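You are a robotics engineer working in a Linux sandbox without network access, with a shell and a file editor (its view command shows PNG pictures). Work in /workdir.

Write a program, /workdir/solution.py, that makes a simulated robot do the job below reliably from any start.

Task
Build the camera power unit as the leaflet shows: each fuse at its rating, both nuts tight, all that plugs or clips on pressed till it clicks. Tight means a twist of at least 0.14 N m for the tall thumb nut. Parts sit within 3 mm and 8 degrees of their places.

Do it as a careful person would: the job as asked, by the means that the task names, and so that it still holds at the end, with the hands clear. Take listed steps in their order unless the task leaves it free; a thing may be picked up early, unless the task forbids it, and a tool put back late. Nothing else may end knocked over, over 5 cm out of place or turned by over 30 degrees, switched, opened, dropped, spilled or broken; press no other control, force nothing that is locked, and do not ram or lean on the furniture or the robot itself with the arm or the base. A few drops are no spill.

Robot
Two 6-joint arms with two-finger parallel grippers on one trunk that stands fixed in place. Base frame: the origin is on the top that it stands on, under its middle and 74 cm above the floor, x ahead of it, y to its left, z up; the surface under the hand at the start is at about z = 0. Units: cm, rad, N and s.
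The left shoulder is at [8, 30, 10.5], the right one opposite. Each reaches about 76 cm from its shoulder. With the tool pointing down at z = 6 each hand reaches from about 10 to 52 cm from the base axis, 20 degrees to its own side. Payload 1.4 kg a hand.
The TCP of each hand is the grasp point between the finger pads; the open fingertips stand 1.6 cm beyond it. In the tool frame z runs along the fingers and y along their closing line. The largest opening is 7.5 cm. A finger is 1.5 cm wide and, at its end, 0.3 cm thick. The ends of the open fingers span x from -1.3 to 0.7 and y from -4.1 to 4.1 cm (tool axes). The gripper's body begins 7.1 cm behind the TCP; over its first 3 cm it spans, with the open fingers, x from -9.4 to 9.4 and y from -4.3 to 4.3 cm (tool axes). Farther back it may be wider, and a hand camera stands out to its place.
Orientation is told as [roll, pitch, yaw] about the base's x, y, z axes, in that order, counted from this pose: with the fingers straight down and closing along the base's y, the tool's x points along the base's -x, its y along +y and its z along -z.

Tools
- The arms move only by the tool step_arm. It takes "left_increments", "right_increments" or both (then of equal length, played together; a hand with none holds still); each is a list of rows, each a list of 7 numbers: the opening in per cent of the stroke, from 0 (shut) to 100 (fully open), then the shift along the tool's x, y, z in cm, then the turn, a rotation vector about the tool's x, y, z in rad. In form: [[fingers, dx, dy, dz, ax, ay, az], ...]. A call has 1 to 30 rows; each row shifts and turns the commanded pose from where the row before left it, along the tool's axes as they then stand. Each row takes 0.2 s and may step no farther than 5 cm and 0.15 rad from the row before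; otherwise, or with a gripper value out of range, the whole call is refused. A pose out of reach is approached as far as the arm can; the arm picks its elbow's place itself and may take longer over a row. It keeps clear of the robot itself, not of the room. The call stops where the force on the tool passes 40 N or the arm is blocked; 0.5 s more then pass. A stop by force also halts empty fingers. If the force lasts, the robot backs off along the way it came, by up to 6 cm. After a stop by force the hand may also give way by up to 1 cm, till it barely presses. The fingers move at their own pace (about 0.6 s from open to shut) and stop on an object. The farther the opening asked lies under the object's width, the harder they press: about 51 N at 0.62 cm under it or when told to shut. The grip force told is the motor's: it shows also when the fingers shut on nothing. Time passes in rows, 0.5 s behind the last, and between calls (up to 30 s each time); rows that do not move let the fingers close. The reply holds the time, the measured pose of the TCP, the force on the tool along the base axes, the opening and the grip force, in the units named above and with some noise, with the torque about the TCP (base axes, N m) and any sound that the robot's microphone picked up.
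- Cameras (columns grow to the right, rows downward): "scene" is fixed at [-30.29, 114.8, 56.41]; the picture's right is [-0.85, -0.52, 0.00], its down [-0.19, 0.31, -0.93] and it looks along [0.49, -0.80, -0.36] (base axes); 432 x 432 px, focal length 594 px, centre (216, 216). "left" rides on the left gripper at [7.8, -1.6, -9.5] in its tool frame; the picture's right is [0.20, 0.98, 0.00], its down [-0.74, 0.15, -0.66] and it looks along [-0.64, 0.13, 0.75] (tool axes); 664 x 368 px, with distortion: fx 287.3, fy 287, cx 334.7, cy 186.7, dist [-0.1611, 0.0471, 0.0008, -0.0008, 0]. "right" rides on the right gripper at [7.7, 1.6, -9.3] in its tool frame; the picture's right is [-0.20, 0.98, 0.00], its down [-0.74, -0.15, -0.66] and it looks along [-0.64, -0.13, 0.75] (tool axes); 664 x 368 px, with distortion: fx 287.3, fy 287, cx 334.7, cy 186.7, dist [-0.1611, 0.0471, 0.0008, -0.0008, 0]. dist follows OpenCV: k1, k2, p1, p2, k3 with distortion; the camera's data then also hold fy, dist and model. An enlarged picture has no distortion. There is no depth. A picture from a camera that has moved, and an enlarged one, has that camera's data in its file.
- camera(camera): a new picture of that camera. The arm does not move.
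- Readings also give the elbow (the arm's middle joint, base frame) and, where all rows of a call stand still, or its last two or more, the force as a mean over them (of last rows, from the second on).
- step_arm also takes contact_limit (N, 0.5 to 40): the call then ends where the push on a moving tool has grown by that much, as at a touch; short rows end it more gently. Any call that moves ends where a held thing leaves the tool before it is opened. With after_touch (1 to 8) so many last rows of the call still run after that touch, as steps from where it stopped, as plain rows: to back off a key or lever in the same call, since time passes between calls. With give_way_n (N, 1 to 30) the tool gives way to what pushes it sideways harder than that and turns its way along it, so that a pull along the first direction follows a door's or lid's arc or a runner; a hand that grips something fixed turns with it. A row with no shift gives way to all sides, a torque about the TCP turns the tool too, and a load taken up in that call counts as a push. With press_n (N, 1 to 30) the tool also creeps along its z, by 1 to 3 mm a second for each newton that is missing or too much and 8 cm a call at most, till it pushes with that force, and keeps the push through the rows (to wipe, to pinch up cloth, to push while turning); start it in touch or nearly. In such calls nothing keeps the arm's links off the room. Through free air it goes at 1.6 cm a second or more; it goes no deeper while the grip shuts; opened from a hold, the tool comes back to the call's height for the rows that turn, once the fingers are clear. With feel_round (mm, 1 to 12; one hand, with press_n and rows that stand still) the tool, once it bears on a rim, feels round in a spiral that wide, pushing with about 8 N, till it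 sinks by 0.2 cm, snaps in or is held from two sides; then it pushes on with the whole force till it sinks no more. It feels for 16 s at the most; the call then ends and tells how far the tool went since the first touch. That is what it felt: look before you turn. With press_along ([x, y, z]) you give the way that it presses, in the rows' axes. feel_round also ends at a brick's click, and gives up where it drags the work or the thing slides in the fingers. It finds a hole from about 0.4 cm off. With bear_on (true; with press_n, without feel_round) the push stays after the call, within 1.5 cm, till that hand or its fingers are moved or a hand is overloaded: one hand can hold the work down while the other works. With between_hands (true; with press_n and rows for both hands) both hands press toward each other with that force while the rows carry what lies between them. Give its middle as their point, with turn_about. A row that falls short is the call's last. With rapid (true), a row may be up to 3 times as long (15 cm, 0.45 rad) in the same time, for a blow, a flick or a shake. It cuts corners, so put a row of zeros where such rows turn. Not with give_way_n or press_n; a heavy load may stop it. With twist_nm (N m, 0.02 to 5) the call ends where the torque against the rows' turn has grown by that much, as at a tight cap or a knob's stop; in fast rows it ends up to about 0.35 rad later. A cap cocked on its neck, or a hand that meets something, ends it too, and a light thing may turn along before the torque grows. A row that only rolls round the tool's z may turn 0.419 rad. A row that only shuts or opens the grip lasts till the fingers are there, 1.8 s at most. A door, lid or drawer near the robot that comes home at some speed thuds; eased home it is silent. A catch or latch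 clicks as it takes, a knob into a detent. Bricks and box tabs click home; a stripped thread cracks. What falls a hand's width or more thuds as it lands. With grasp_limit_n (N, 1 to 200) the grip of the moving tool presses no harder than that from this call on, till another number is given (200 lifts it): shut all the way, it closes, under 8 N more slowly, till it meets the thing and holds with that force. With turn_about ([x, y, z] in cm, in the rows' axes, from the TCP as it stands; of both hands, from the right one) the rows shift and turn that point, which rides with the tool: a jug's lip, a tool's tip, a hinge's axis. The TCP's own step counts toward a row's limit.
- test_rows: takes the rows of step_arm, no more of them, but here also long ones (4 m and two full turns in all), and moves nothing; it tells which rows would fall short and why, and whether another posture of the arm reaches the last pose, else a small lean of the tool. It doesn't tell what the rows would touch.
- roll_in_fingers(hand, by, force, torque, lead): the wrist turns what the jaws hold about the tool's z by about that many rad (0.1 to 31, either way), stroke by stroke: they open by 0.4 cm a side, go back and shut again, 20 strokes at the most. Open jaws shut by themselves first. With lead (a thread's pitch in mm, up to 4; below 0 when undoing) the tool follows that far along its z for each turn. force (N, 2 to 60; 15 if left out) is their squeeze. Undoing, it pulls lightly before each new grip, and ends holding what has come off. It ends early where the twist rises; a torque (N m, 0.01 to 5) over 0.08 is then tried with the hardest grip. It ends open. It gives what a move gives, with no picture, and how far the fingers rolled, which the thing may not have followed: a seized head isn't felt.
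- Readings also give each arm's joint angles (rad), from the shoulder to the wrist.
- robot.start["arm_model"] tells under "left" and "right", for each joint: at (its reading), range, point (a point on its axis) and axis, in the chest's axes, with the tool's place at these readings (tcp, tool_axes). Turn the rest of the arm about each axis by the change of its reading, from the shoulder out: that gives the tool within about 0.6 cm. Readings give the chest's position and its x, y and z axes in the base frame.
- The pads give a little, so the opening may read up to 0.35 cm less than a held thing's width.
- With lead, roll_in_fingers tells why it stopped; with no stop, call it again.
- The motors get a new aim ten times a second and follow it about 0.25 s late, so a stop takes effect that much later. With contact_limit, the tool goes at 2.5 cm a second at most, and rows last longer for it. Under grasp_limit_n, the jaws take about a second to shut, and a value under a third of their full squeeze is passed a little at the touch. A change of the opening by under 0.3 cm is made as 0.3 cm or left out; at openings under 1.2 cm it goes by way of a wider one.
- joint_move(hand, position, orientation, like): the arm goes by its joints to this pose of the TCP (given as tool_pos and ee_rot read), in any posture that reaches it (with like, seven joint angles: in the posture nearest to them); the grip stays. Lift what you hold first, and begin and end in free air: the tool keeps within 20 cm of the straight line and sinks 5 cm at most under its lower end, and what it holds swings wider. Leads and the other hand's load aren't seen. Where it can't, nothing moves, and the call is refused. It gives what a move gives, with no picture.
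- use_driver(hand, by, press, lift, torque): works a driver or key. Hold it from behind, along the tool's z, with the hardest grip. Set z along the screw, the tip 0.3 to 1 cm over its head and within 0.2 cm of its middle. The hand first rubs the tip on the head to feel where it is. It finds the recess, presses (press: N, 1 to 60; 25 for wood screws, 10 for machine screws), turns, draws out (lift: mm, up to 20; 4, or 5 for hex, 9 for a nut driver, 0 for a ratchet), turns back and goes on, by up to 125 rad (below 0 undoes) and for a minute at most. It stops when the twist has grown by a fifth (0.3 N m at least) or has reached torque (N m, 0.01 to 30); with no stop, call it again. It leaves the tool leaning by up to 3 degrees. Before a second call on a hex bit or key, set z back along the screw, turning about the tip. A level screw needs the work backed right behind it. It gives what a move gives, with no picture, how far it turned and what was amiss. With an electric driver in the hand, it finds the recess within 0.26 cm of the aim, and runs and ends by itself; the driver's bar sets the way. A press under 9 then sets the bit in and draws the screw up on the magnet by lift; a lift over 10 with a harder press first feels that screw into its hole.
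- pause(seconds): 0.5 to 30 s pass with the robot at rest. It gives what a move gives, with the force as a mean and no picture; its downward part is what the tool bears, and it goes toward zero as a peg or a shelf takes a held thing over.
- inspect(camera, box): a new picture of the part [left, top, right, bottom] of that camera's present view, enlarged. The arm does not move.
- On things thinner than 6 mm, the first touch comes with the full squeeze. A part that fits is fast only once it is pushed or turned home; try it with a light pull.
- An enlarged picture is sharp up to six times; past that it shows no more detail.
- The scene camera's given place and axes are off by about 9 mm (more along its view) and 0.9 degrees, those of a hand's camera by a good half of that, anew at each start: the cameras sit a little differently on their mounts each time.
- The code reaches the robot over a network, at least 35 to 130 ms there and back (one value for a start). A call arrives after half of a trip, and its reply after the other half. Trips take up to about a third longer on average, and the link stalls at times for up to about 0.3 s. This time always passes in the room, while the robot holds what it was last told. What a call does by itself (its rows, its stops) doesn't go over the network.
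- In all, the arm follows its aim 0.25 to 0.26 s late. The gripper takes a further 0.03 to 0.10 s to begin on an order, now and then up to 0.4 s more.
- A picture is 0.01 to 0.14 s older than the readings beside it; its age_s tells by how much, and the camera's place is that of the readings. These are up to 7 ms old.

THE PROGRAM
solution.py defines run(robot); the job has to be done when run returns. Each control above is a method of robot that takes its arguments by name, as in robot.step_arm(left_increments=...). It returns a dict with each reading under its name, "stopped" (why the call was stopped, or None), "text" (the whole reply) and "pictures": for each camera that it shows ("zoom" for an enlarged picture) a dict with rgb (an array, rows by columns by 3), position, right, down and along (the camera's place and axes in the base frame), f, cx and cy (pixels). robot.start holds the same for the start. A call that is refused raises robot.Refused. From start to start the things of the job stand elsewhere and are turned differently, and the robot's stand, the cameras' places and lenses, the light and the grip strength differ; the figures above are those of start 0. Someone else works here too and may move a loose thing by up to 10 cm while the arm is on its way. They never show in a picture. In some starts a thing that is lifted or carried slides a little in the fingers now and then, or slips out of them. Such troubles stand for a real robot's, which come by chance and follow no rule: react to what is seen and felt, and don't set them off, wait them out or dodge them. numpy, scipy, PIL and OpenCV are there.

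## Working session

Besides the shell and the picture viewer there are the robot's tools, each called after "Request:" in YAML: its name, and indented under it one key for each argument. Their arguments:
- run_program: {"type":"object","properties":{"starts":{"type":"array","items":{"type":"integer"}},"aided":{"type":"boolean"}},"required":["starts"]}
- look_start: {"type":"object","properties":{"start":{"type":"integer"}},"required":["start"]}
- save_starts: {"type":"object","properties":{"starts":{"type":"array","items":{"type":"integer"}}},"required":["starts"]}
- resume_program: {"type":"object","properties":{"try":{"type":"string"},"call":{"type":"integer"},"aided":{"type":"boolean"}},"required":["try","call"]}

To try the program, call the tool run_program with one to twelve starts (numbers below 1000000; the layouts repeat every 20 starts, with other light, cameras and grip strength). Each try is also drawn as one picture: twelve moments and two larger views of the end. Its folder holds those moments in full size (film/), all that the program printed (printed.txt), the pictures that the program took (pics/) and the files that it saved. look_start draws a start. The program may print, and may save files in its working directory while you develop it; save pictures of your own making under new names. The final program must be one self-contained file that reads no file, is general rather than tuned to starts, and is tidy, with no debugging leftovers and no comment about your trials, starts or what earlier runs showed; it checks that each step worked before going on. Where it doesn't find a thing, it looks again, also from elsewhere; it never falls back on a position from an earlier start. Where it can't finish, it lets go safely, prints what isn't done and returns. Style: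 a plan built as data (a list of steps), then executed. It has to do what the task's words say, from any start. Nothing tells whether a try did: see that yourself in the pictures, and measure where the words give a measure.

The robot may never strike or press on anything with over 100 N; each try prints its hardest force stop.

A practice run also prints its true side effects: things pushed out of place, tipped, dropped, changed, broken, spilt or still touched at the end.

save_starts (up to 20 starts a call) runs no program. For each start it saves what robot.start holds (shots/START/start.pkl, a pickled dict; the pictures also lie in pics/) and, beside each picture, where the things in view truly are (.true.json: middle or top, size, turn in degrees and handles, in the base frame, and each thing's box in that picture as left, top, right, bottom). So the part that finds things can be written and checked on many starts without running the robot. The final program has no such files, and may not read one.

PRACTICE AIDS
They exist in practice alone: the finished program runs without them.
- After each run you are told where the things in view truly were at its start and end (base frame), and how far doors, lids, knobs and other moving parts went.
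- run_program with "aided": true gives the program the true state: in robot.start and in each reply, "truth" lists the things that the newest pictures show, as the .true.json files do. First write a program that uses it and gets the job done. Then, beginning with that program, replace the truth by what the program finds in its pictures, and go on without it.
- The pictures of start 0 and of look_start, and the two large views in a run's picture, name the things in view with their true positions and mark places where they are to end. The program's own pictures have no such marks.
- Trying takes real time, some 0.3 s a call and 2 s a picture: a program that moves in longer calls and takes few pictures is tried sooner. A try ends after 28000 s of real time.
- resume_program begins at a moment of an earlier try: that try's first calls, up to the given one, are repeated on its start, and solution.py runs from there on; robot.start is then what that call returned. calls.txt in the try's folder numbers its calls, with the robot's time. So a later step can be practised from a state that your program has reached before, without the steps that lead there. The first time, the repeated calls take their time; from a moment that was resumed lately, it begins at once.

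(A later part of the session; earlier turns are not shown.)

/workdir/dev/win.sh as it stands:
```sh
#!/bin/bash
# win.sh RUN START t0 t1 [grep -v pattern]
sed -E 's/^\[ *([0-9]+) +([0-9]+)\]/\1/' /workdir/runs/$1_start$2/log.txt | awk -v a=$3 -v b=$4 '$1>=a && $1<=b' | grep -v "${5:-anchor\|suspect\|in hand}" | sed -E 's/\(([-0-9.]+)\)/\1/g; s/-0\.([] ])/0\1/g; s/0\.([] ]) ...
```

Request:
run_program:
  starts: [400,401,405,406,410,413,417,418]
  aided: false

```text
start 400: the program ran to its end; ended at 1893 s after 1323 calls; force stops 0; side effects: none; picture: runs/030_start400/film.png
truly, at the start (base frame, cm): supply module middle [46.3, 36.8, 2.3], turned 122.0 degrees; standby block battery middle [45.5, -12.0, 3.5], turned -90.0 degrees; purple blade fuse middle [36.0, 31.0, 1.9], turned -90.0 degrees; terminal block middle [20.1, 19.7, 0.6], turned -124.0 degrees; red blade fuse middle [32.3, 50.0, 0.3], turned -19.0 degrees; terminal block middle [24.3, 16.5, 1.2], turned -94.0 degrees; grey blade fuse middle [34.1, 24.6, 1.2], turned -95.0 degrees; terminal block middle [20.6, 32.9, 0.6], turned -81.0 degrees; orange blade fuse middle [33.4, 38.0, 1.2], turned 143.0 degrees; terminal block middle [30.0, 26.5, 2.2], turned -90.0 degrees; fuse guard middle [31.0, -14.4, 1.6], turned -90.0 degrees; plug-in relay middle [49.5, 3.3, 2.0], turned -52.0 degrees; round buzzer middle [42.8, -22.7, 1.9], turned 136.0 degrees; tamper contact middle [28.6, -27.0, 1.5], turned 114.0 degrees; tall thumb nut middle [48.8, 21.6, 1.8], turned -82.0 degrees; tall thumb nut middle [43.0, 25.0, 2.9], turned -90.0 degrees
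truly, at the end (base frame, cm): supply module middle [41.0, 13.7, 2.9], turned -90.0 degrees; standby block battery middle [36.4, -1.4, 4.1], turned -90.0 degrees; terminal block middle [30.7, 11.4, 3.4], turned -90.0 degrees; terminal block middle [30.7, 14.8, 3.4], turned -90.0 degrees; terminal block middle [30.7, 18.2, 3.4], turned -90.0 degrees; terminal block middle [30.7, 8.0, 3.4], turned -90.0 degrees; fuse guard middle [34.5, 13.1, 3.6], turned -90.0 degrees; plug-in relay middle [31.0, 4.2, 4.3], turned -90.0 degrees; round buzzer middle [35.1, 4.2, 3.2], turned -147.0 degrees; tamper contact middle [41.5, 4.1, 2.9], turned -93.0 degrees; tall thumb nut middle [42.3, 8.7, 3.7], turned 129.0 degrees; tall thumb nut middle [42.3, 18.9, 3.7], turned 174.0 degrees; battery clip middle [36.5, -1.4, 4.9], turned -90.0 degrees; orange t-shirt middle [46.1, 56.9, 4.5], its own corners (two of the hem, then the upper outer ends) [[50.5, 66.8, 0.2], [48.5, 63.5, 0.1], [42.1, 66.5, 3.0], [43.6, 66.6, 0.4]], the middle of its top edge [43.9, 51.0, 7.8], 12% lying open
[1893 4212] DONE fuse guard*1 terminal block*1 5 A fuse*4 2 A fuse*1 cpu 233 MB 460

start 401: the program ran to its end; ended at 2038 s after 1367 calls; force stops 2, the hardest at 58 N; side effects: none; picture: runs/030_start401/film.png
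truly, at the start (base frame, cm): supply module middle [46.9, 26.9, 2.3], turned 28.0 degrees; standby block battery middle [45.5, -22.0, 3.5], turned -90.0 degrees; purple blade fuse middle [26.7, 18.2, 1.2], turned 138.0 degrees; terminal block middle [31.9, 39.8, 0.6], turned -141.0 degrees; red blade fuse middle [38.2, 26.1, 1.2], turned 51.0 degrees; grey blade fuse middle [39.4, 15.0, 1.2], turned -23.0 degrees; orange blade fuse middle [26.1, 23.7, 1.2], turned -118.0 degrees; terminal block middle [32.4, 14.5, 1.5], turned 60.0 degrees; fuse guard middle [42.4, -36.1, 1.6], turned 107.0 degrees; plug-in relay middle [35.0, -24.1, 2.0], turned 177.0 degrees; round buzzer middle [29.4, -25.7, 1.9], turned -75.0 degrees; tamper contact middle [31.6, -41.5, 0.6], turned 26.0 degrees; tall thumb nut middle [47.4, 11.9, 1.8], turned 109.0 degrees; tall thumb nut middle [43.0, 15.0, 2.9], turned -90.0 degrees; battery clip middle [52.3, -38.2, 1.8], turned 142.0 degrees; orange t-shirt middle [46.1, 46.9, 4.6], its own corners (two of the hem, then the upper outer ends) [[50.5, 56.8, 0.2], [48.5, 53.5, 0.1], [42.1, 56.5, 3.0], [43.6, 56.6, 0.4]], the middle of its top edge [43.9, 41.0, 7.8], 12% lying open
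truly, at the end (base frame, cm): supply module middle [41.1, 3.6, 2.9], turned -90.0 degrees; standby block battery middle [36.4, -11.5, 4.1], turned -90.0 degrees; terminal block middle [30.7, 1.3, 3.4], turned -90.0 degrees; terminal block middle [30.7, -2.1, 3.4], turned -90.0 degrees; terminal block middle [30.7, 4.7, 3.4], turned -91.0 degrees; terminal block middle [30.7, 8.1, 3.4], turned -91.0 degrees; fuse guard middle [34.5, 3.0, 3.6], turned -90.0 degrees; plug-in relay middle [31.0, -5.9, 4.3], turned -90.0 degrees; round buzzer middle [35.1, -5.9, 3.2], turned -103.0 degrees; tamper contact middle [41.5, -6.1, 2.9], turned -90.0 degrees; tall thumb nut middle [42.3, -1.5, 3.7], turned -173.0 degrees; tall thumb nut middle [42.3, 8.7, 3.7], turned -170.0 degrees; battery clip middle [36.5, -11.5, 4.9], turned -90.0 degrees; orange t-shirt middle [46.1, 46.9, 4.5], its own corners (two of the hem, then the upper outer ends) [[50.5, 56.8, 0.2], [48.5, 53.5, 0.1], [42.1, 56.5, 3.0], [43.6, 56.6, 0.4]], the middle of its top edge [44.0, 41.0, 7.8], 12% lying open
[2038 4233] DONE terminal block*1 terminal block*1 2 A fuse*1 cpu 229 MB 522

start 405: the program ran to its end; ended at 2194 s after 1522 calls; force stops 0; side effects: none; picture: runs/030_start405/film.png
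truly, at the start (base frame, cm): supply module middle [44.5, 28.6, 2.3], turned -176.0 degrees; standby block battery middle [40.5, -22.0, 3.5], turned -90.0 degrees; purple blade fuse middle [28.5, 20.2, 1.2], turned -109.0 degrees; terminal block middle [23.7, 14.2, 1.5], turned 32.0 degrees; red blade fuse middle [28.1, 29.0, 1.2], turned 179.0 degrees; terminal block middle [22.5, 21.7, 1.5], turned -120.0 degrees; grey blade fuse middle [34.5, 17.1, 1.2], turned -41.0 degrees; terminal block middle [12.9, 11.9, 0.6], turned 69.0 degrees; orange blade fuse middle [29.3, 25.9, 1.2], turned 93.0 degrees; terminal block middle [42.4, -1.5, 1.5], turned 159.0 degrees; fuse guard middle [22.2, -32.7, 1.6], turned -115.0 degrees; plug-in relay middle [44.9, -10.3, 2.0], turned -174.0 degrees; round buzzer middle [30.2, -23.8, 1.9], turned 173.0 degrees; tamper contact middle [38.3, -37.5, 1.5], turned -84.0 degrees; tall thumb nut middle [42.8, 8.3, 1.8], turned -150.0 degrees; tall thumb nut middle [40.0, 17.6, 1.8], turned 140.0 degrees
truly, at the end (base frame, cm): supply module middle [36.1, 3.6, 2.9], turned -90.0 degrees; standby block battery middle [31.6, -11.4, 4.1], turned -90.0 degrees; terminal block middle [25.7, 8.2, 3.4], turned -90.0 degrees; terminal block middle [25.7, 4.8, 3.4], turned -90.0 degrees; terminal block middle [25.7, -2.0, 3.4], turned -90.0 degrees; terminal block middle [25.7, 1.4, 3.4], turned -89.0 degrees; fuse guard middle [29.5, 3.1, 3.6], turned -90.0 degrees; plug-in relay middle [26.0, -5.7, 4.4], turned -90.0 degrees; round buzzer middle [30.1, -5.8, 3.2], turned -114.0 degrees; tamper contact middle [36.5, -6.0, 2.9], turned -90.0 degrees; tall thumb nut middle [37.3, 8.8, 3.7], turned -176.0 degrees; tall thumb nut middle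 [37.3, -1.4, 3.7], turned 148.0 degrees; battery clip middle [31.5, -11.4, 4.9], turned -90.0 degrees; orange t-shirt middle [41.1, 46.9, 4.6], its own corners (two of the hem, then the upper outer ends) [[45.5, 56.8, 0.2], [43.5, 53.5, 0.1], [37.1, 56.5, 3.0], [38.6, 56.6, 0.4]], the middle of its top edge [38.9, 41.0, 7.8], 12% lying open
[2194 4519] DONE terminal block*8 buzzer*5 3 A fuse*1 cpu 224 MB 475

start 406: the program ran to its end; ended at 698 s after 530 calls; force stops 0; side effects: none; picture: runs/030_start406/film.png
truly, at the start (base frame, cm): supply module middle [53.6, 28.2, 2.1], turned 92.0 degrees; standby block battery middle [45.5, -22.0, 3.5], turned -90.0 degrees; purple blade fuse middle [27.6, 22.9, 1.2], turned -68.0 degrees; terminal block middle [31.0, 34.0, 1.5], turned -29.0 degrees; red blade fuse middle [35.4, 33.7, 1.2], turned -15.0 degrees; grey blade fuse middle [40.5, 18.6, 1.2], turned -45.0 degrees; terminal block middle [18.8, 6.9, 0.6], turned -60.0 degrees; orange blade fuse middle [37.2, 27.6, 1.2], turned -167.0 degrees; fuse guard middle [29.4, -41.2, 1.3], turned -58.0 degrees; plug-in relay middle [49.0, -17.0, 2.0], turned 164.0 degrees; round buzzer middle [33.3, -30.1, 1.9], turned 149.0 degrees; tamper contact middle [39.2, -35.0, 1.5], turned 54.0 degrees; tall thumb nut middle [50.3, 14.3, 1.8], turned 3.0 degrees; tall thumb nut middle [45.1, 15.9, 1.8], turned 7.0 degrees; battery clip middle [47.5, -29.8, 2.1], turned -95.0 degrees; orange t-shirt middle [46.1, 46.9, 4.6], its own corners (two of the hem, then the upper outer ends) [[50.5, 56.8, 0.2], [48.5, 53.5, 0.1], [42.1, 56.5, 3.0], [43.6, 56.6, 0.4]], the middle of its top edge [43.9, 41.0, 7.8], 12% lying open
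truly, at the end (base frame, cm): supply module middle [56.7, 29.4, 1.4], turned 99.0 degrees; standby block battery middle [45.5, -22.0, 3.5], turned -90.0 degrees; purple blade fuse middle [27.6, 22.9, 1.2], turned -68.0 degrees; terminal block middle [31.0, 34.0, 1.5], turned -29.0 degrees; red blade fuse middle [35.4, 33.7, 1.2], turned -15.0 degrees; terminal block middle [18.8, 6.9, 0.6], turned -60.0 degrees; terminal block middle [30.0, 16.5, 2.2], turned -90.0 degrees; fuse guard middle [29.4, -41.2, 1.3], turned -58.0 degrees; round buzzer middle [33.3, -30.1, 1.9], turned 149.0 degrees; tamper contact middle [39.2, -35.0, 1.5], turned 54.0 degrees; tall thumb nut middle [50.3, 14.3, 1.8], turned 3.0 degrees; tall thumb nut middle [45.1, 15.9, 1.8], turned 7.0 degrees; battery clip middle [47.5, -29.8, 2.1], turned -95.0 degrees; orange t-shirt middle [46.1, 46.7, 4.4], its own corners (two of the hem, then the upper outer ends) [[50.5, 56.8, 0.2], [48.5, 53.5, 0.1], [42.1, 56.5, 3.1], [43.6, 56.5, 0.4]], the middle of its top edge [43.9, 40.1, 7.0], 13% lying open
[ 694 1714] FAILED the supply module could not be brought to its place
[ 698 1718] DONE supply module*33 cpu 99 MB 539

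start 410: the program ran to its end; ended at 1846 s after 1318 calls; force stops 1, the hardest at 40 N; side effects: none; picture: runs/030_start410/film.png
truly, at the start (base frame, cm): supply module middle [45.1, 28.1, 2.3], turned 11.0 degrees; standby block battery middle [40.5, -22.0, 3.5], turned -90.0 degrees; terminal block middle [14.3, 5.7, 0.6], turned 104.0 degrees; red blade fuse middle [28.4, 30.6, 1.2], turned -19.0 degrees; terminal block middle [6.6, 10.1, 0.6], turned -73.0 degrees; terminal block middle [16.5, 12.3, 0.6], turned 136.0 degrees; orange blade fuse middle [28.7, 22.8, 1.2], turned 63.0 degrees; terminal block middle [27.3, 13.8, 1.5], turned 103.0 degrees; fuse guard middle [25.0, -24.2, 1.6], turned 1.0 degrees; plug-in relay middle [45.3, -7.9, 2.0], turned 79.0 degrees; round buzzer middle [36.1, -40.2, 1.0], turned -63.0 degrees; tamper contact middle [35.2, -28.1, 1.5], turned 89.0 degrees; tall thumb nut middle [44.0, 15.0, 2.9], turned -90.0 degrees; tall thumb nut middle [35.1, 16.8, 1.8], turned 110.0 degrees; battery clip middle [44.7, -37.9, 1.8], turned 68.0 degrees; orange t-shirt middle [41.1, 46.9, 4.6], its own corners (two of the hem, then the upper outer ends) [[45.5, 56.8, 0.2], [43.5, 53.5, 0.1], [37.1, 56.5, 3.0], [38.6, 56.6, 0.4]], the middle of its top edge [38.9, 41.0, 7.8], 12% lying open
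truly, at the end (base frame, cm): supply module middle [36.0, 3.8, 2.9], turned -90.0 degrees; standby block battery middle [31.5, -11.3, 4.1], turned -90.0 degrees; terminal block middle [25.7, 1.4, 3.4], turned -91.0 degrees; terminal block middle [25.7, -2.0, 3.4], turned -89.0 degrees; terminal block middle [25.6, 8.2, 3.4], turned -90.0 degrees; terminal block middle [25.7, 4.8, 3.4], turned -90.0 degrees; fuse guard middle [29.5, 3.1, 3.6], turned 89.0 degrees; plug-in relay middle [26.0, -5.8, 4.3], turned -89.0 degrees; round buzzer middle [30.1, -5.8, 3.2], turned -50.0 degrees; tamper contact middle [36.5, -5.9, 2.9], turned -90.0 degrees; tall thumb nut middle [37.2, 8.9, 3.7], turned 160.0 degrees; tall thumb nut middle [37.3, -1.3, 3.7], turned 104.0 degrees; battery clip middle [31.5, -11.3, 4.9], turned -90.0 degrees; orange t-shirt middle [41.1, 46.9, 4.6], its own corners (two of the hem, then the upper outer ends) [[45.5, 56.8, 0.2], [43.5, 53.5, 0.1], [37.1, 56.5, 3.0], [38.6, 56.6, 0.4]], the middle of its top edge [38.9, 41.0, 7.8], 12% lying open
[1846 4116] DONE fuse guard*1 battery*1 cpu 174 MB 493

start 413: the program ran to its end; ended at 2276 s after 1649 calls; force stops 0; side effects: none; picture: runs/030_start413/film.png
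truly, at the start (base frame, cm): supply module middle [50.4, 28.8, 2.3], turned -89.0 degrees; standby block battery middle [45.5, -22.0, 3.5], turned -90.0 degrees; terminal block middle [13.4, 17.3, 0.6], turned -5.0 degrees; red blade fuse middle [33.5, 29.5, 1.2], turned 73.0 degrees; terminal block middle [33.5, 37.5, 0.6], turned 5.0 degrees; terminal block middle [15.9, 12.8, 0.6], turned -172.0 degrees; orange blade fuse middle [36.0, 25.5, 1.9], turned -90.0 degrees; terminal block middle [50.6, 10.3, 1.5], turned 149.0 degrees; fuse guard middle [29.0, -27.5, 2.4], turned -90.0 degrees; plug-in relay middle [35.5, -20.5, 3.0], turned -90.0 degrees; round buzzer middle [44.0, -31.3, 1.9], turned 113.0 degrees; tamper contact middle [32.6, -36.1, 1.5], turned -87.0 degrees; tall thumb nut middle [49.0, 15.0, 2.9], turned -90.0 degrees; tall thumb nut middle [38.3, 16.3, 1.8], turned 66.0 degrees; battery clip middle [47.4, -36.6, 2.1], turned 48.0 degrees; orange t-shirt middle [46.1, 46.9, 4.6], its own corners (two of the hem, then the upper outer ends) [[50.5, 56.8, 0.2], [48.5, 53.5, 0.1], [42.1, 56.5, 3.0], [43.6, 56.6, 0.4]], the middle of its top edge [43.9, 41.0, 7.8], 12% lying open
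truly, at the end (base frame, cm): supply module middle [40.8, 3.9, 2.9], turned -92.0 degrees; standby block battery middle [35.7, -11.0, 4.1], turned -92.0 degrees; terminal block middle [30.4, 2.0, 3.4], turned -91.0 degrees; terminal block middle [30.5, 5.4, 3.4], turned -93.0 degrees; terminal block middle [30.2, -1.4, 3.4], turned -93.0 degrees; fuse guard middle [34.3, 3.5, 3.6], turned -93.0 degrees; plug-in relay middle [30.4, -5.2, 4.3], turned -91.0 degrees; round buzzer middle [34.5, -5.4, 3.2], turned 95.0 degrees; tamper contact middle [40.9, -5.9, 2.9], turned -94.0 degrees; tall thumb nut middle [41.9, -1.3, 3.7], turned -146.0 degrees; tall thumb nut middle [42.3, 8.9, 3.7], turned 62.0 degrees; battery clip middle [35.6, -11.0, 4.9], turned -93.0 degrees; orange t-shirt middle [46.1, 46.9, 4.6], its own corners (two of the hem, then the upper outer ends) [[50.5, 56.8, 0.2], [48.5, 53.5, 0.1], [42.1, 56.5, 3.0], [43.6, 56.6, 0.4]], the middle of its top edge [43.9, 41.0, 7.8], 12% lying open
[2276 5096] DONE terminal block*1 terminal block*5 5 A fuse*1 2 A fuse*2 cpu 225 MB 493

start 417: the program ran to its end; ended at 1714 s after 1126 calls; force stops 0; side effects: none; picture: runs/030_start417/film.png
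truly, at the start (base frame, cm): supply module middle [41.5, 30.0, 2.3], turned -90.0 degrees; standby block battery middle [40.5, -17.0, 3.5], turned -90.0 degrees; purple blade fuse middle [31.0, 26.0, 1.9], turned -90.0 degrees; terminal block middle [20.7, 12.5, 1.5], turned 163.0 degrees; terminal block middle [12.6, 18.0, 0.6], turned 24.0 degrees; grey blade fuse middle [32.4, 19.7, 1.2], turned 50.0 degrees; terminal block middle [17.7, 24.3, 0.6], turned -28.0 degrees; terminal block middle [43.5, -0.7, 1.5], turned -47.0 degrees; fuse guard middle [24.8, -29.2, 1.6], turned -82.0 degrees; plug-in relay middle [44.6, -7.3, 2.0], turned -100.0 degrees; round buzzer middle [35.9, -29.6, 1.9], turned 122.0 degrees; tamper contact middle [33.2, -39.3, 0.6], turned 109.0 degrees; tall thumb nut middle [45.2, 6.8, 1.8], turned -149.0 degrees; tall thumb nut middle [40.5, 21.5, 1.8], turned 29.0 degrees; battery clip middle [45.1, -27.8, 2.1], turned -91.0 degrees; orange t-shirt middle [41.1, 51.9, 4.6], its own corners (two of the hem, then the upper outer ends) [[45.5, 61.8, 0.2], [43.5, 58.5, 0.1], [37.1, 61.5, 3.0], [38.6, 61.6, 0.4]], the middle of its top edge [38.9, 46.0, 7.8], 12% lying open
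truly, at the end (base frame, cm): supply module middle [36.1, 8.7, 2.9], turned -90.0 degrees; standby block battery middle [31.5, -6.4, 4.1], turned -90.0 degrees; terminal block middle [25.7, 9.8, 3.4], turned -90.0 degrees; terminal block middle [25.7, 3.0, 3.4], turned -90.0 degrees; terminal block middle [25.7, 6.4, 3.4], turned -89.0 degrees; terminal block middle [25.7, 13.2, 3.4], turned -89.0 degrees; fuse guard middle [29.5, 8.2, 3.6], turned 91.0 degrees; plug-in relay middle [26.0, -0.8, 4.4], turned -92.0 degrees; round buzzer middle [30.1, -0.7, 3.2], turned 110.0 degrees; tamper contact middle [36.5, -0.9, 2.9], turned -90.0 degrees; tall thumb nut middle [37.3, 3.7, 3.7], turned 164.0 degrees; tall thumb nut middle [37.3, 13.9, 3.7], turned 146.0 degrees; battery clip middle [31.5, -6.3, 4.9], turned -90.0 degrees; orange t-shirt middle [41.1, 51.9, 4.6], its own corners (two of the hem, then the upper outer ends) [[45.5, 61.8, 0.2], [43.5, 58.5, 0.1], [37.1, 61.5, 3.0], [38.6, 61.6, 0.4]], the middle of its top edge [38.9, 46.0, 7.8], 12% lying open
[1714 3582] DONE battery*1 terminal block*2 2 A fuse*1 cpu 169 MB 563

start 418: the program ran to its end; ended at 2419 s after 1629 calls; force stops 0; side effects: none; picture: runs/030_start418/film.png
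truly, at the start (base frame, cm): supply module middle [46.3, 29.8, 2.3], turned 154.0 degrees; standby block battery middle [42.3, -21.7, 3.5], turned -4.0 degrees; purple blade fuse middle [32.9, 22.5, 1.2], turned -108.0 degrees; terminal block middle [7.5, 10.0, 0.6], turned -38.0 degrees; red blade fuse middle [36.0, 30.0, 1.9], turned -90.0 degrees; terminal block middle [19.6, 8.0, 0.6], turned 158.0 degrees; grey blade fuse middle [31.9, 17.7, 1.2], turned 170.0 degrees; terminal block middle [15.1, 9.2, 0.6], turned 92.0 degrees; orange blade fuse middle [25.7, 24.6, 1.2], turned 42.0 degrees; terminal block middle [30.4, 14.1, 1.5], turned 108.0 degrees; fuse guard middle [29.0, -27.5, 2.4], turned -90.0 degrees; plug-in relay middle [35.5, -20.5, 3.0], turned -90.0 degrees; round buzzer middle [35.4, -40.4, 1.0], turned -177.0 degrees; tamper contact middle [41.5, -33.1, 1.5], turned -19.0 degrees; tall thumb nut middle [49.9, 11.7, 1.8], turned 80.0 degrees; tall thumb nut middle [41.7, 15.0, 1.8], turned 108.0 degrees
truly, at the end (base frame, cm): supply module middle [41.1, 3.7, 2.9], turned -90.0 degrees; standby block battery middle [36.5, -11.4, 4.1], turned -90.0 degrees; terminal block middle [30.7, -2.0, 3.4], turned -90.0 degrees; terminal block middle [30.7, 4.8, 3.4], turned -90.0 degrees; terminal block middle [30.7, 1.4, 3.4], turned -91.0 degrees; terminal block middle [30.7, 8.2, 3.4], turned -89.0 degrees; fuse guard middle [34.5, 3.1, 3.6], turned -90.0 degrees; plug-in relay middle [31.0, -5.8, 4.3], turned -91.0 degrees; round buzzer middle [35.1, -5.8, 3.2], turned -10.0 degrees; tamper contact middle [41.5, -6.0, 2.9], turned -90.0 degrees; tall thumb nut middle [42.3, -1.4, 3.7], turned -149.0 degrees; tall thumb nut middle [42.3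, 8.8, 3.7], turned 145.0 degrees; battery clip middle [36.5, -11.4, 4.9], turned -91.0 degrees; orange t-shirt middle [46.1, 46.9, 4.5], its own corners (two of the hem, then the upper outer ends) [[50.5, 56.8, 0.2], [48.5, 53.5, 0.1], [42.1, 56.5, 3.0], [43.6, 56.6, 0.4]], the middle of its top edge [43.9, 41.0, 7.8], 12% lying open
[2419 5049] DONE terminal block*1 terminal block*1 supply module*1 10 A fuse*2 5 A fuse*8 2 A fuse*1 cpu 251 MB 494
```

```bash
cd /workdir
for s in 400 401 405 410 413 417 418; do echo "== $s snaps $(grep -c 'heard.*snap' runs/030_start$s/log.txt) pops $(grep -c 'heard.*pop' runs/030_start$s/log.txt)"; grep "PRINT\|FAILED\|heard\|chassis slid\|stopped" runs/030_start$s/log.txt | grep -v "in place\|heard: snap step\|force on the tool changed by as much\|torque" | sed -E 's/^\[ *([0-9]+) +([0-9]+)\]/\1/; s/ call [0-9]+//; s/PRINT //; s/ said//; s/terminal block/T/; s/thumb nut/N/; s/A fuse/A/; s/stopped in row [0-9]+ \(\w+ hand\)://' | cut -c1-62 | tr '\n' ';'; echo; done
```

```text
== 400 snaps 13 pops 0
1057 2 A: the grip missed it;1155 5 A: there is no room to grip it or to shove it;1330 fuse guard: it has slid in the fingers;1532 T: the other hand did not see it;
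== 401 snaps 13 pops 0
1166 2 A: it has slid in the fingers;1548 T: the other hand did not see it;1556 left  the force on the tool passed its limit at 58 N (the;1769 T: the other hand did not see it;1780 left  the force on the tool passed its limit at 50 N (the;
== 405 snaps 13 pops 0
926 buzzer: it has slid in the fingers;952 buzzer: the left hand met something;973 buzzer: it has slid in the fingers;1045 buzzer: it has slid in the fingers;1306 3 A: it does not click;1707 T: the other hand did not see it;1726 T: no free way for the left arm;1730 T: no free way for the left arm;1736 T: no free way for the left arm;1742 T: no free way for the left arm;1749 T: no free way for the left arm;1756 T: no free way for the left arm;
== 410 snaps 13 pops 0
1296 fuse guard: it does not go in;1714 right  the force on the tool passed its limit at 40 N (th;1716 battery: the right hand met something;
== 413 snaps 14 pops 2
1145 2 A: it has slid in the fingers;1178 2 A: the right hand met something;1308 5 A: it does not click;1486 T: the other hand did not see it;1828 right heard: pop step_arm;1864 T: it does not click;1904 T: it does not click;1938 left heard: pop step_arm;2040 T: it does not go in;2061 chassis slid [-0.48 0.32 -0. 0. -0. -0.04] 0.38 0.58;2073 T: something has been moved;
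== 417 snaps 13 pops 0
1028 2 A: the grip missed it;1634 battery: it does not lie where it was seen;
== 418 snaps 13 pops 0
176 supply module: something has been moved;1180 10 A: it does not click;1196 10 A: it does not lie where it was seen;1306 2 A: the grip missed it;1446 5 A: the grip missed it;1461 5 A: it does not lie where it was seen;1830 T: the other hand did not see it;1963 T: the other hand did not see it;
```

```bash
cd /workdir; W=115 dev/win.sh 030 406 120 700 "anchor\|suspect\|in hand\|with hand\|stock" | head -50 | awk '{printf "%s | ", $0} NR%2==0{print ""}'; grep PRINT runs/030_start406/log.txt | cut -c13-90 | sort | uniq -c
```

```text
204 examine relay [1.09, .89, .77] [1.12, .91, .71] .41 .94 | 211 examine terminal block [1.55, 1.26, 1.25] [1.6, 1.28, .98, .9] .62 1.03 | 
216 examine supply module [1.66, 1.23, 1.17] [1.25, 1.23, .87, .71] .38 .01 | 222 examine supply module [1.05, 1.03, .91] [.84, .77, .57, .49] .27 .04 | 
231 examine supply module [1.27, 1.11, 1.07] [.75, .57, .53, .51] .18 .0 | 240 examine supply module [.98, .9, .81] [.82, .52, .46, .44] .3 .0 | 
258 examine supply module [1.12, .76, .71] [1.24, .68, .5] .74 1.24 | 267 examine buzzer [1.94, 1.54, 1.41] [1.74, 1.25, 1.24] .5 1.18 | 
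273 examine 10 A fuse [1.94, 1.45, 1.4] [1.45, 1.21, 1.12] .23 .0 | 276 examine 2 A fuse [1.75, 1.31, 1.22] [1.9, 1.24] .66 .0 | 
278 ratings [.87 .93 .85 .57 .47 .51 .51 .94 .94 .85 .76 .55 .78 .87 .94 .57] .1543756127357483 | 278 ===== supply module call 136 | 
278 shove supply module [17.27 30.3 2.05] [3.8 0 0] left | 284 vacated supply module [17.27 30.3 2.05] | 
284 PRINT supply module: something has been moved | 285 examine supply module [1.1, .58, .54] [1.24, .85, .69] .39 .94 | 
285 shove supply module [17.1 30.12 2.18] [3.99 .7 0] left | 293 vacated supply module [17.1 30.12 2.18] | 
293 PRINT supply module: something has been moved | 295 examine supply module [1.11, .74, .69] [1.26, .84, .73] .42 1.22 | 
295 shove supply module [17.17 30.2 2.02] [3.81 1.39 0] left | 298 vacated supply module [17.17 30.2 2.02] | 
298 PRINT supply module: something has been moved | 299 examine supply module [1.13, .64, .58] [1.22, .82, .59] .4 1.26 | 
299 shove supply module [17.23 30.14 2.02] [3.29 2.76 0] left | 302 sight supply module .46 626 [-.04 -.01 .04] [.02 .01 .01] | 
311 shoved [-.25 -.64 -.01 .02 0 .01] [-5.8, .1, .5] | 314 examine supply module [1.13, .68, .55] [1.35, .84, .52] .52 .97 | 
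314 shove supply module [18. 30.54 1.96] [3.25 .57 0] left | 318 sight supply module .44 822 [ .04 -.08 .03] [ 0 0 0] | 
326 shoved [-.12 -.94 .19 .03 0 .01] [-9.5, 1.6, -.9] | 329 examine supply module [1.24, .83, .73] [1.58, .83, .57] 1.01 1.35 | 
329 shove supply module [19.83 30.88 1.4] [-.44 1.22 0] left | 334 sight supply module .57 640 [-.02 -.05 .02] [ 0 -.02 -.01] | 
341 shoved [-.2 -.7 .33 .01 0 0] [4.0, -1.9, .8] | 344 examine supply module [1.45, .76, .75] [1.7, .98, .8, .8] .72 1.39 | 
344 shove supply module [19.77 31.02 1.4] [1.55 0 0] left | 349 sight supply module .5 783 [0 0 -.01] [ 0 0 .01] | 
356 shoved [-.07 .34 .11 -.01 0 0] [-4.2, -.3, -.1] | 359 examine supply module [1.19, .68, .63] [1.49, .81, .53] .96 1.3 | 
359 shove supply module [19.91 31.01 1.4] [ .27 -1.53 0] left | 365 sight supply module .48 715 [-.01 .19 .06] [ 0 -.02 0] | 
372 shoved [ .12 .53 .14 0 0 .01] [-3.9, 2.0, .3] | 375 examine supply module [1.26, .93, .76] [1.63, .91, .64] 1.0 1.31 | 
375 shove supply module [20.03 30.86 1.4] [.84 1. 0] left | 380 sight supply module .6 684 [-.06 -.08 -.09] [ .01 0 -.02] | 
386 shoved [ .13 .25 .19 0 0 0] [-3.3, -.6, -.1] | 389 examine supply module [1.22, .73, .7] [1.5, .73, .67, .65] .77 1.36 | 
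389 shove supply module [19.94 30.78 1.4] [.84 1. 0] left | 392 sight supply module .51 842 [ .05 .03 -.04] [ .01 0 0] | 
      3 RINT supply module: something has been moved
```

```bash
cd /workdir; ls; wc -l src/*.py
```

```text
dev
pics
runs
shots
solution.py
src
src_bak10
src_bak11
src_bak8
src_bak9
start0
v
   125 src/a_geom.py
   172 src/b_solid.py
    93 src/c_bench.py
    89 src/c_parts.py
   201 src/d_vision.py
   161 src/d_vision2.py
    30 src/d_vision3.py
   116 src/e_arm.py
   355 src/f_move.py
   289 src/g_scene.py
   302 src/h_grasp.py
   202 src/i_look.py
   493 src/j_hands.py
    30 src/k_job.py
  2658 total
```

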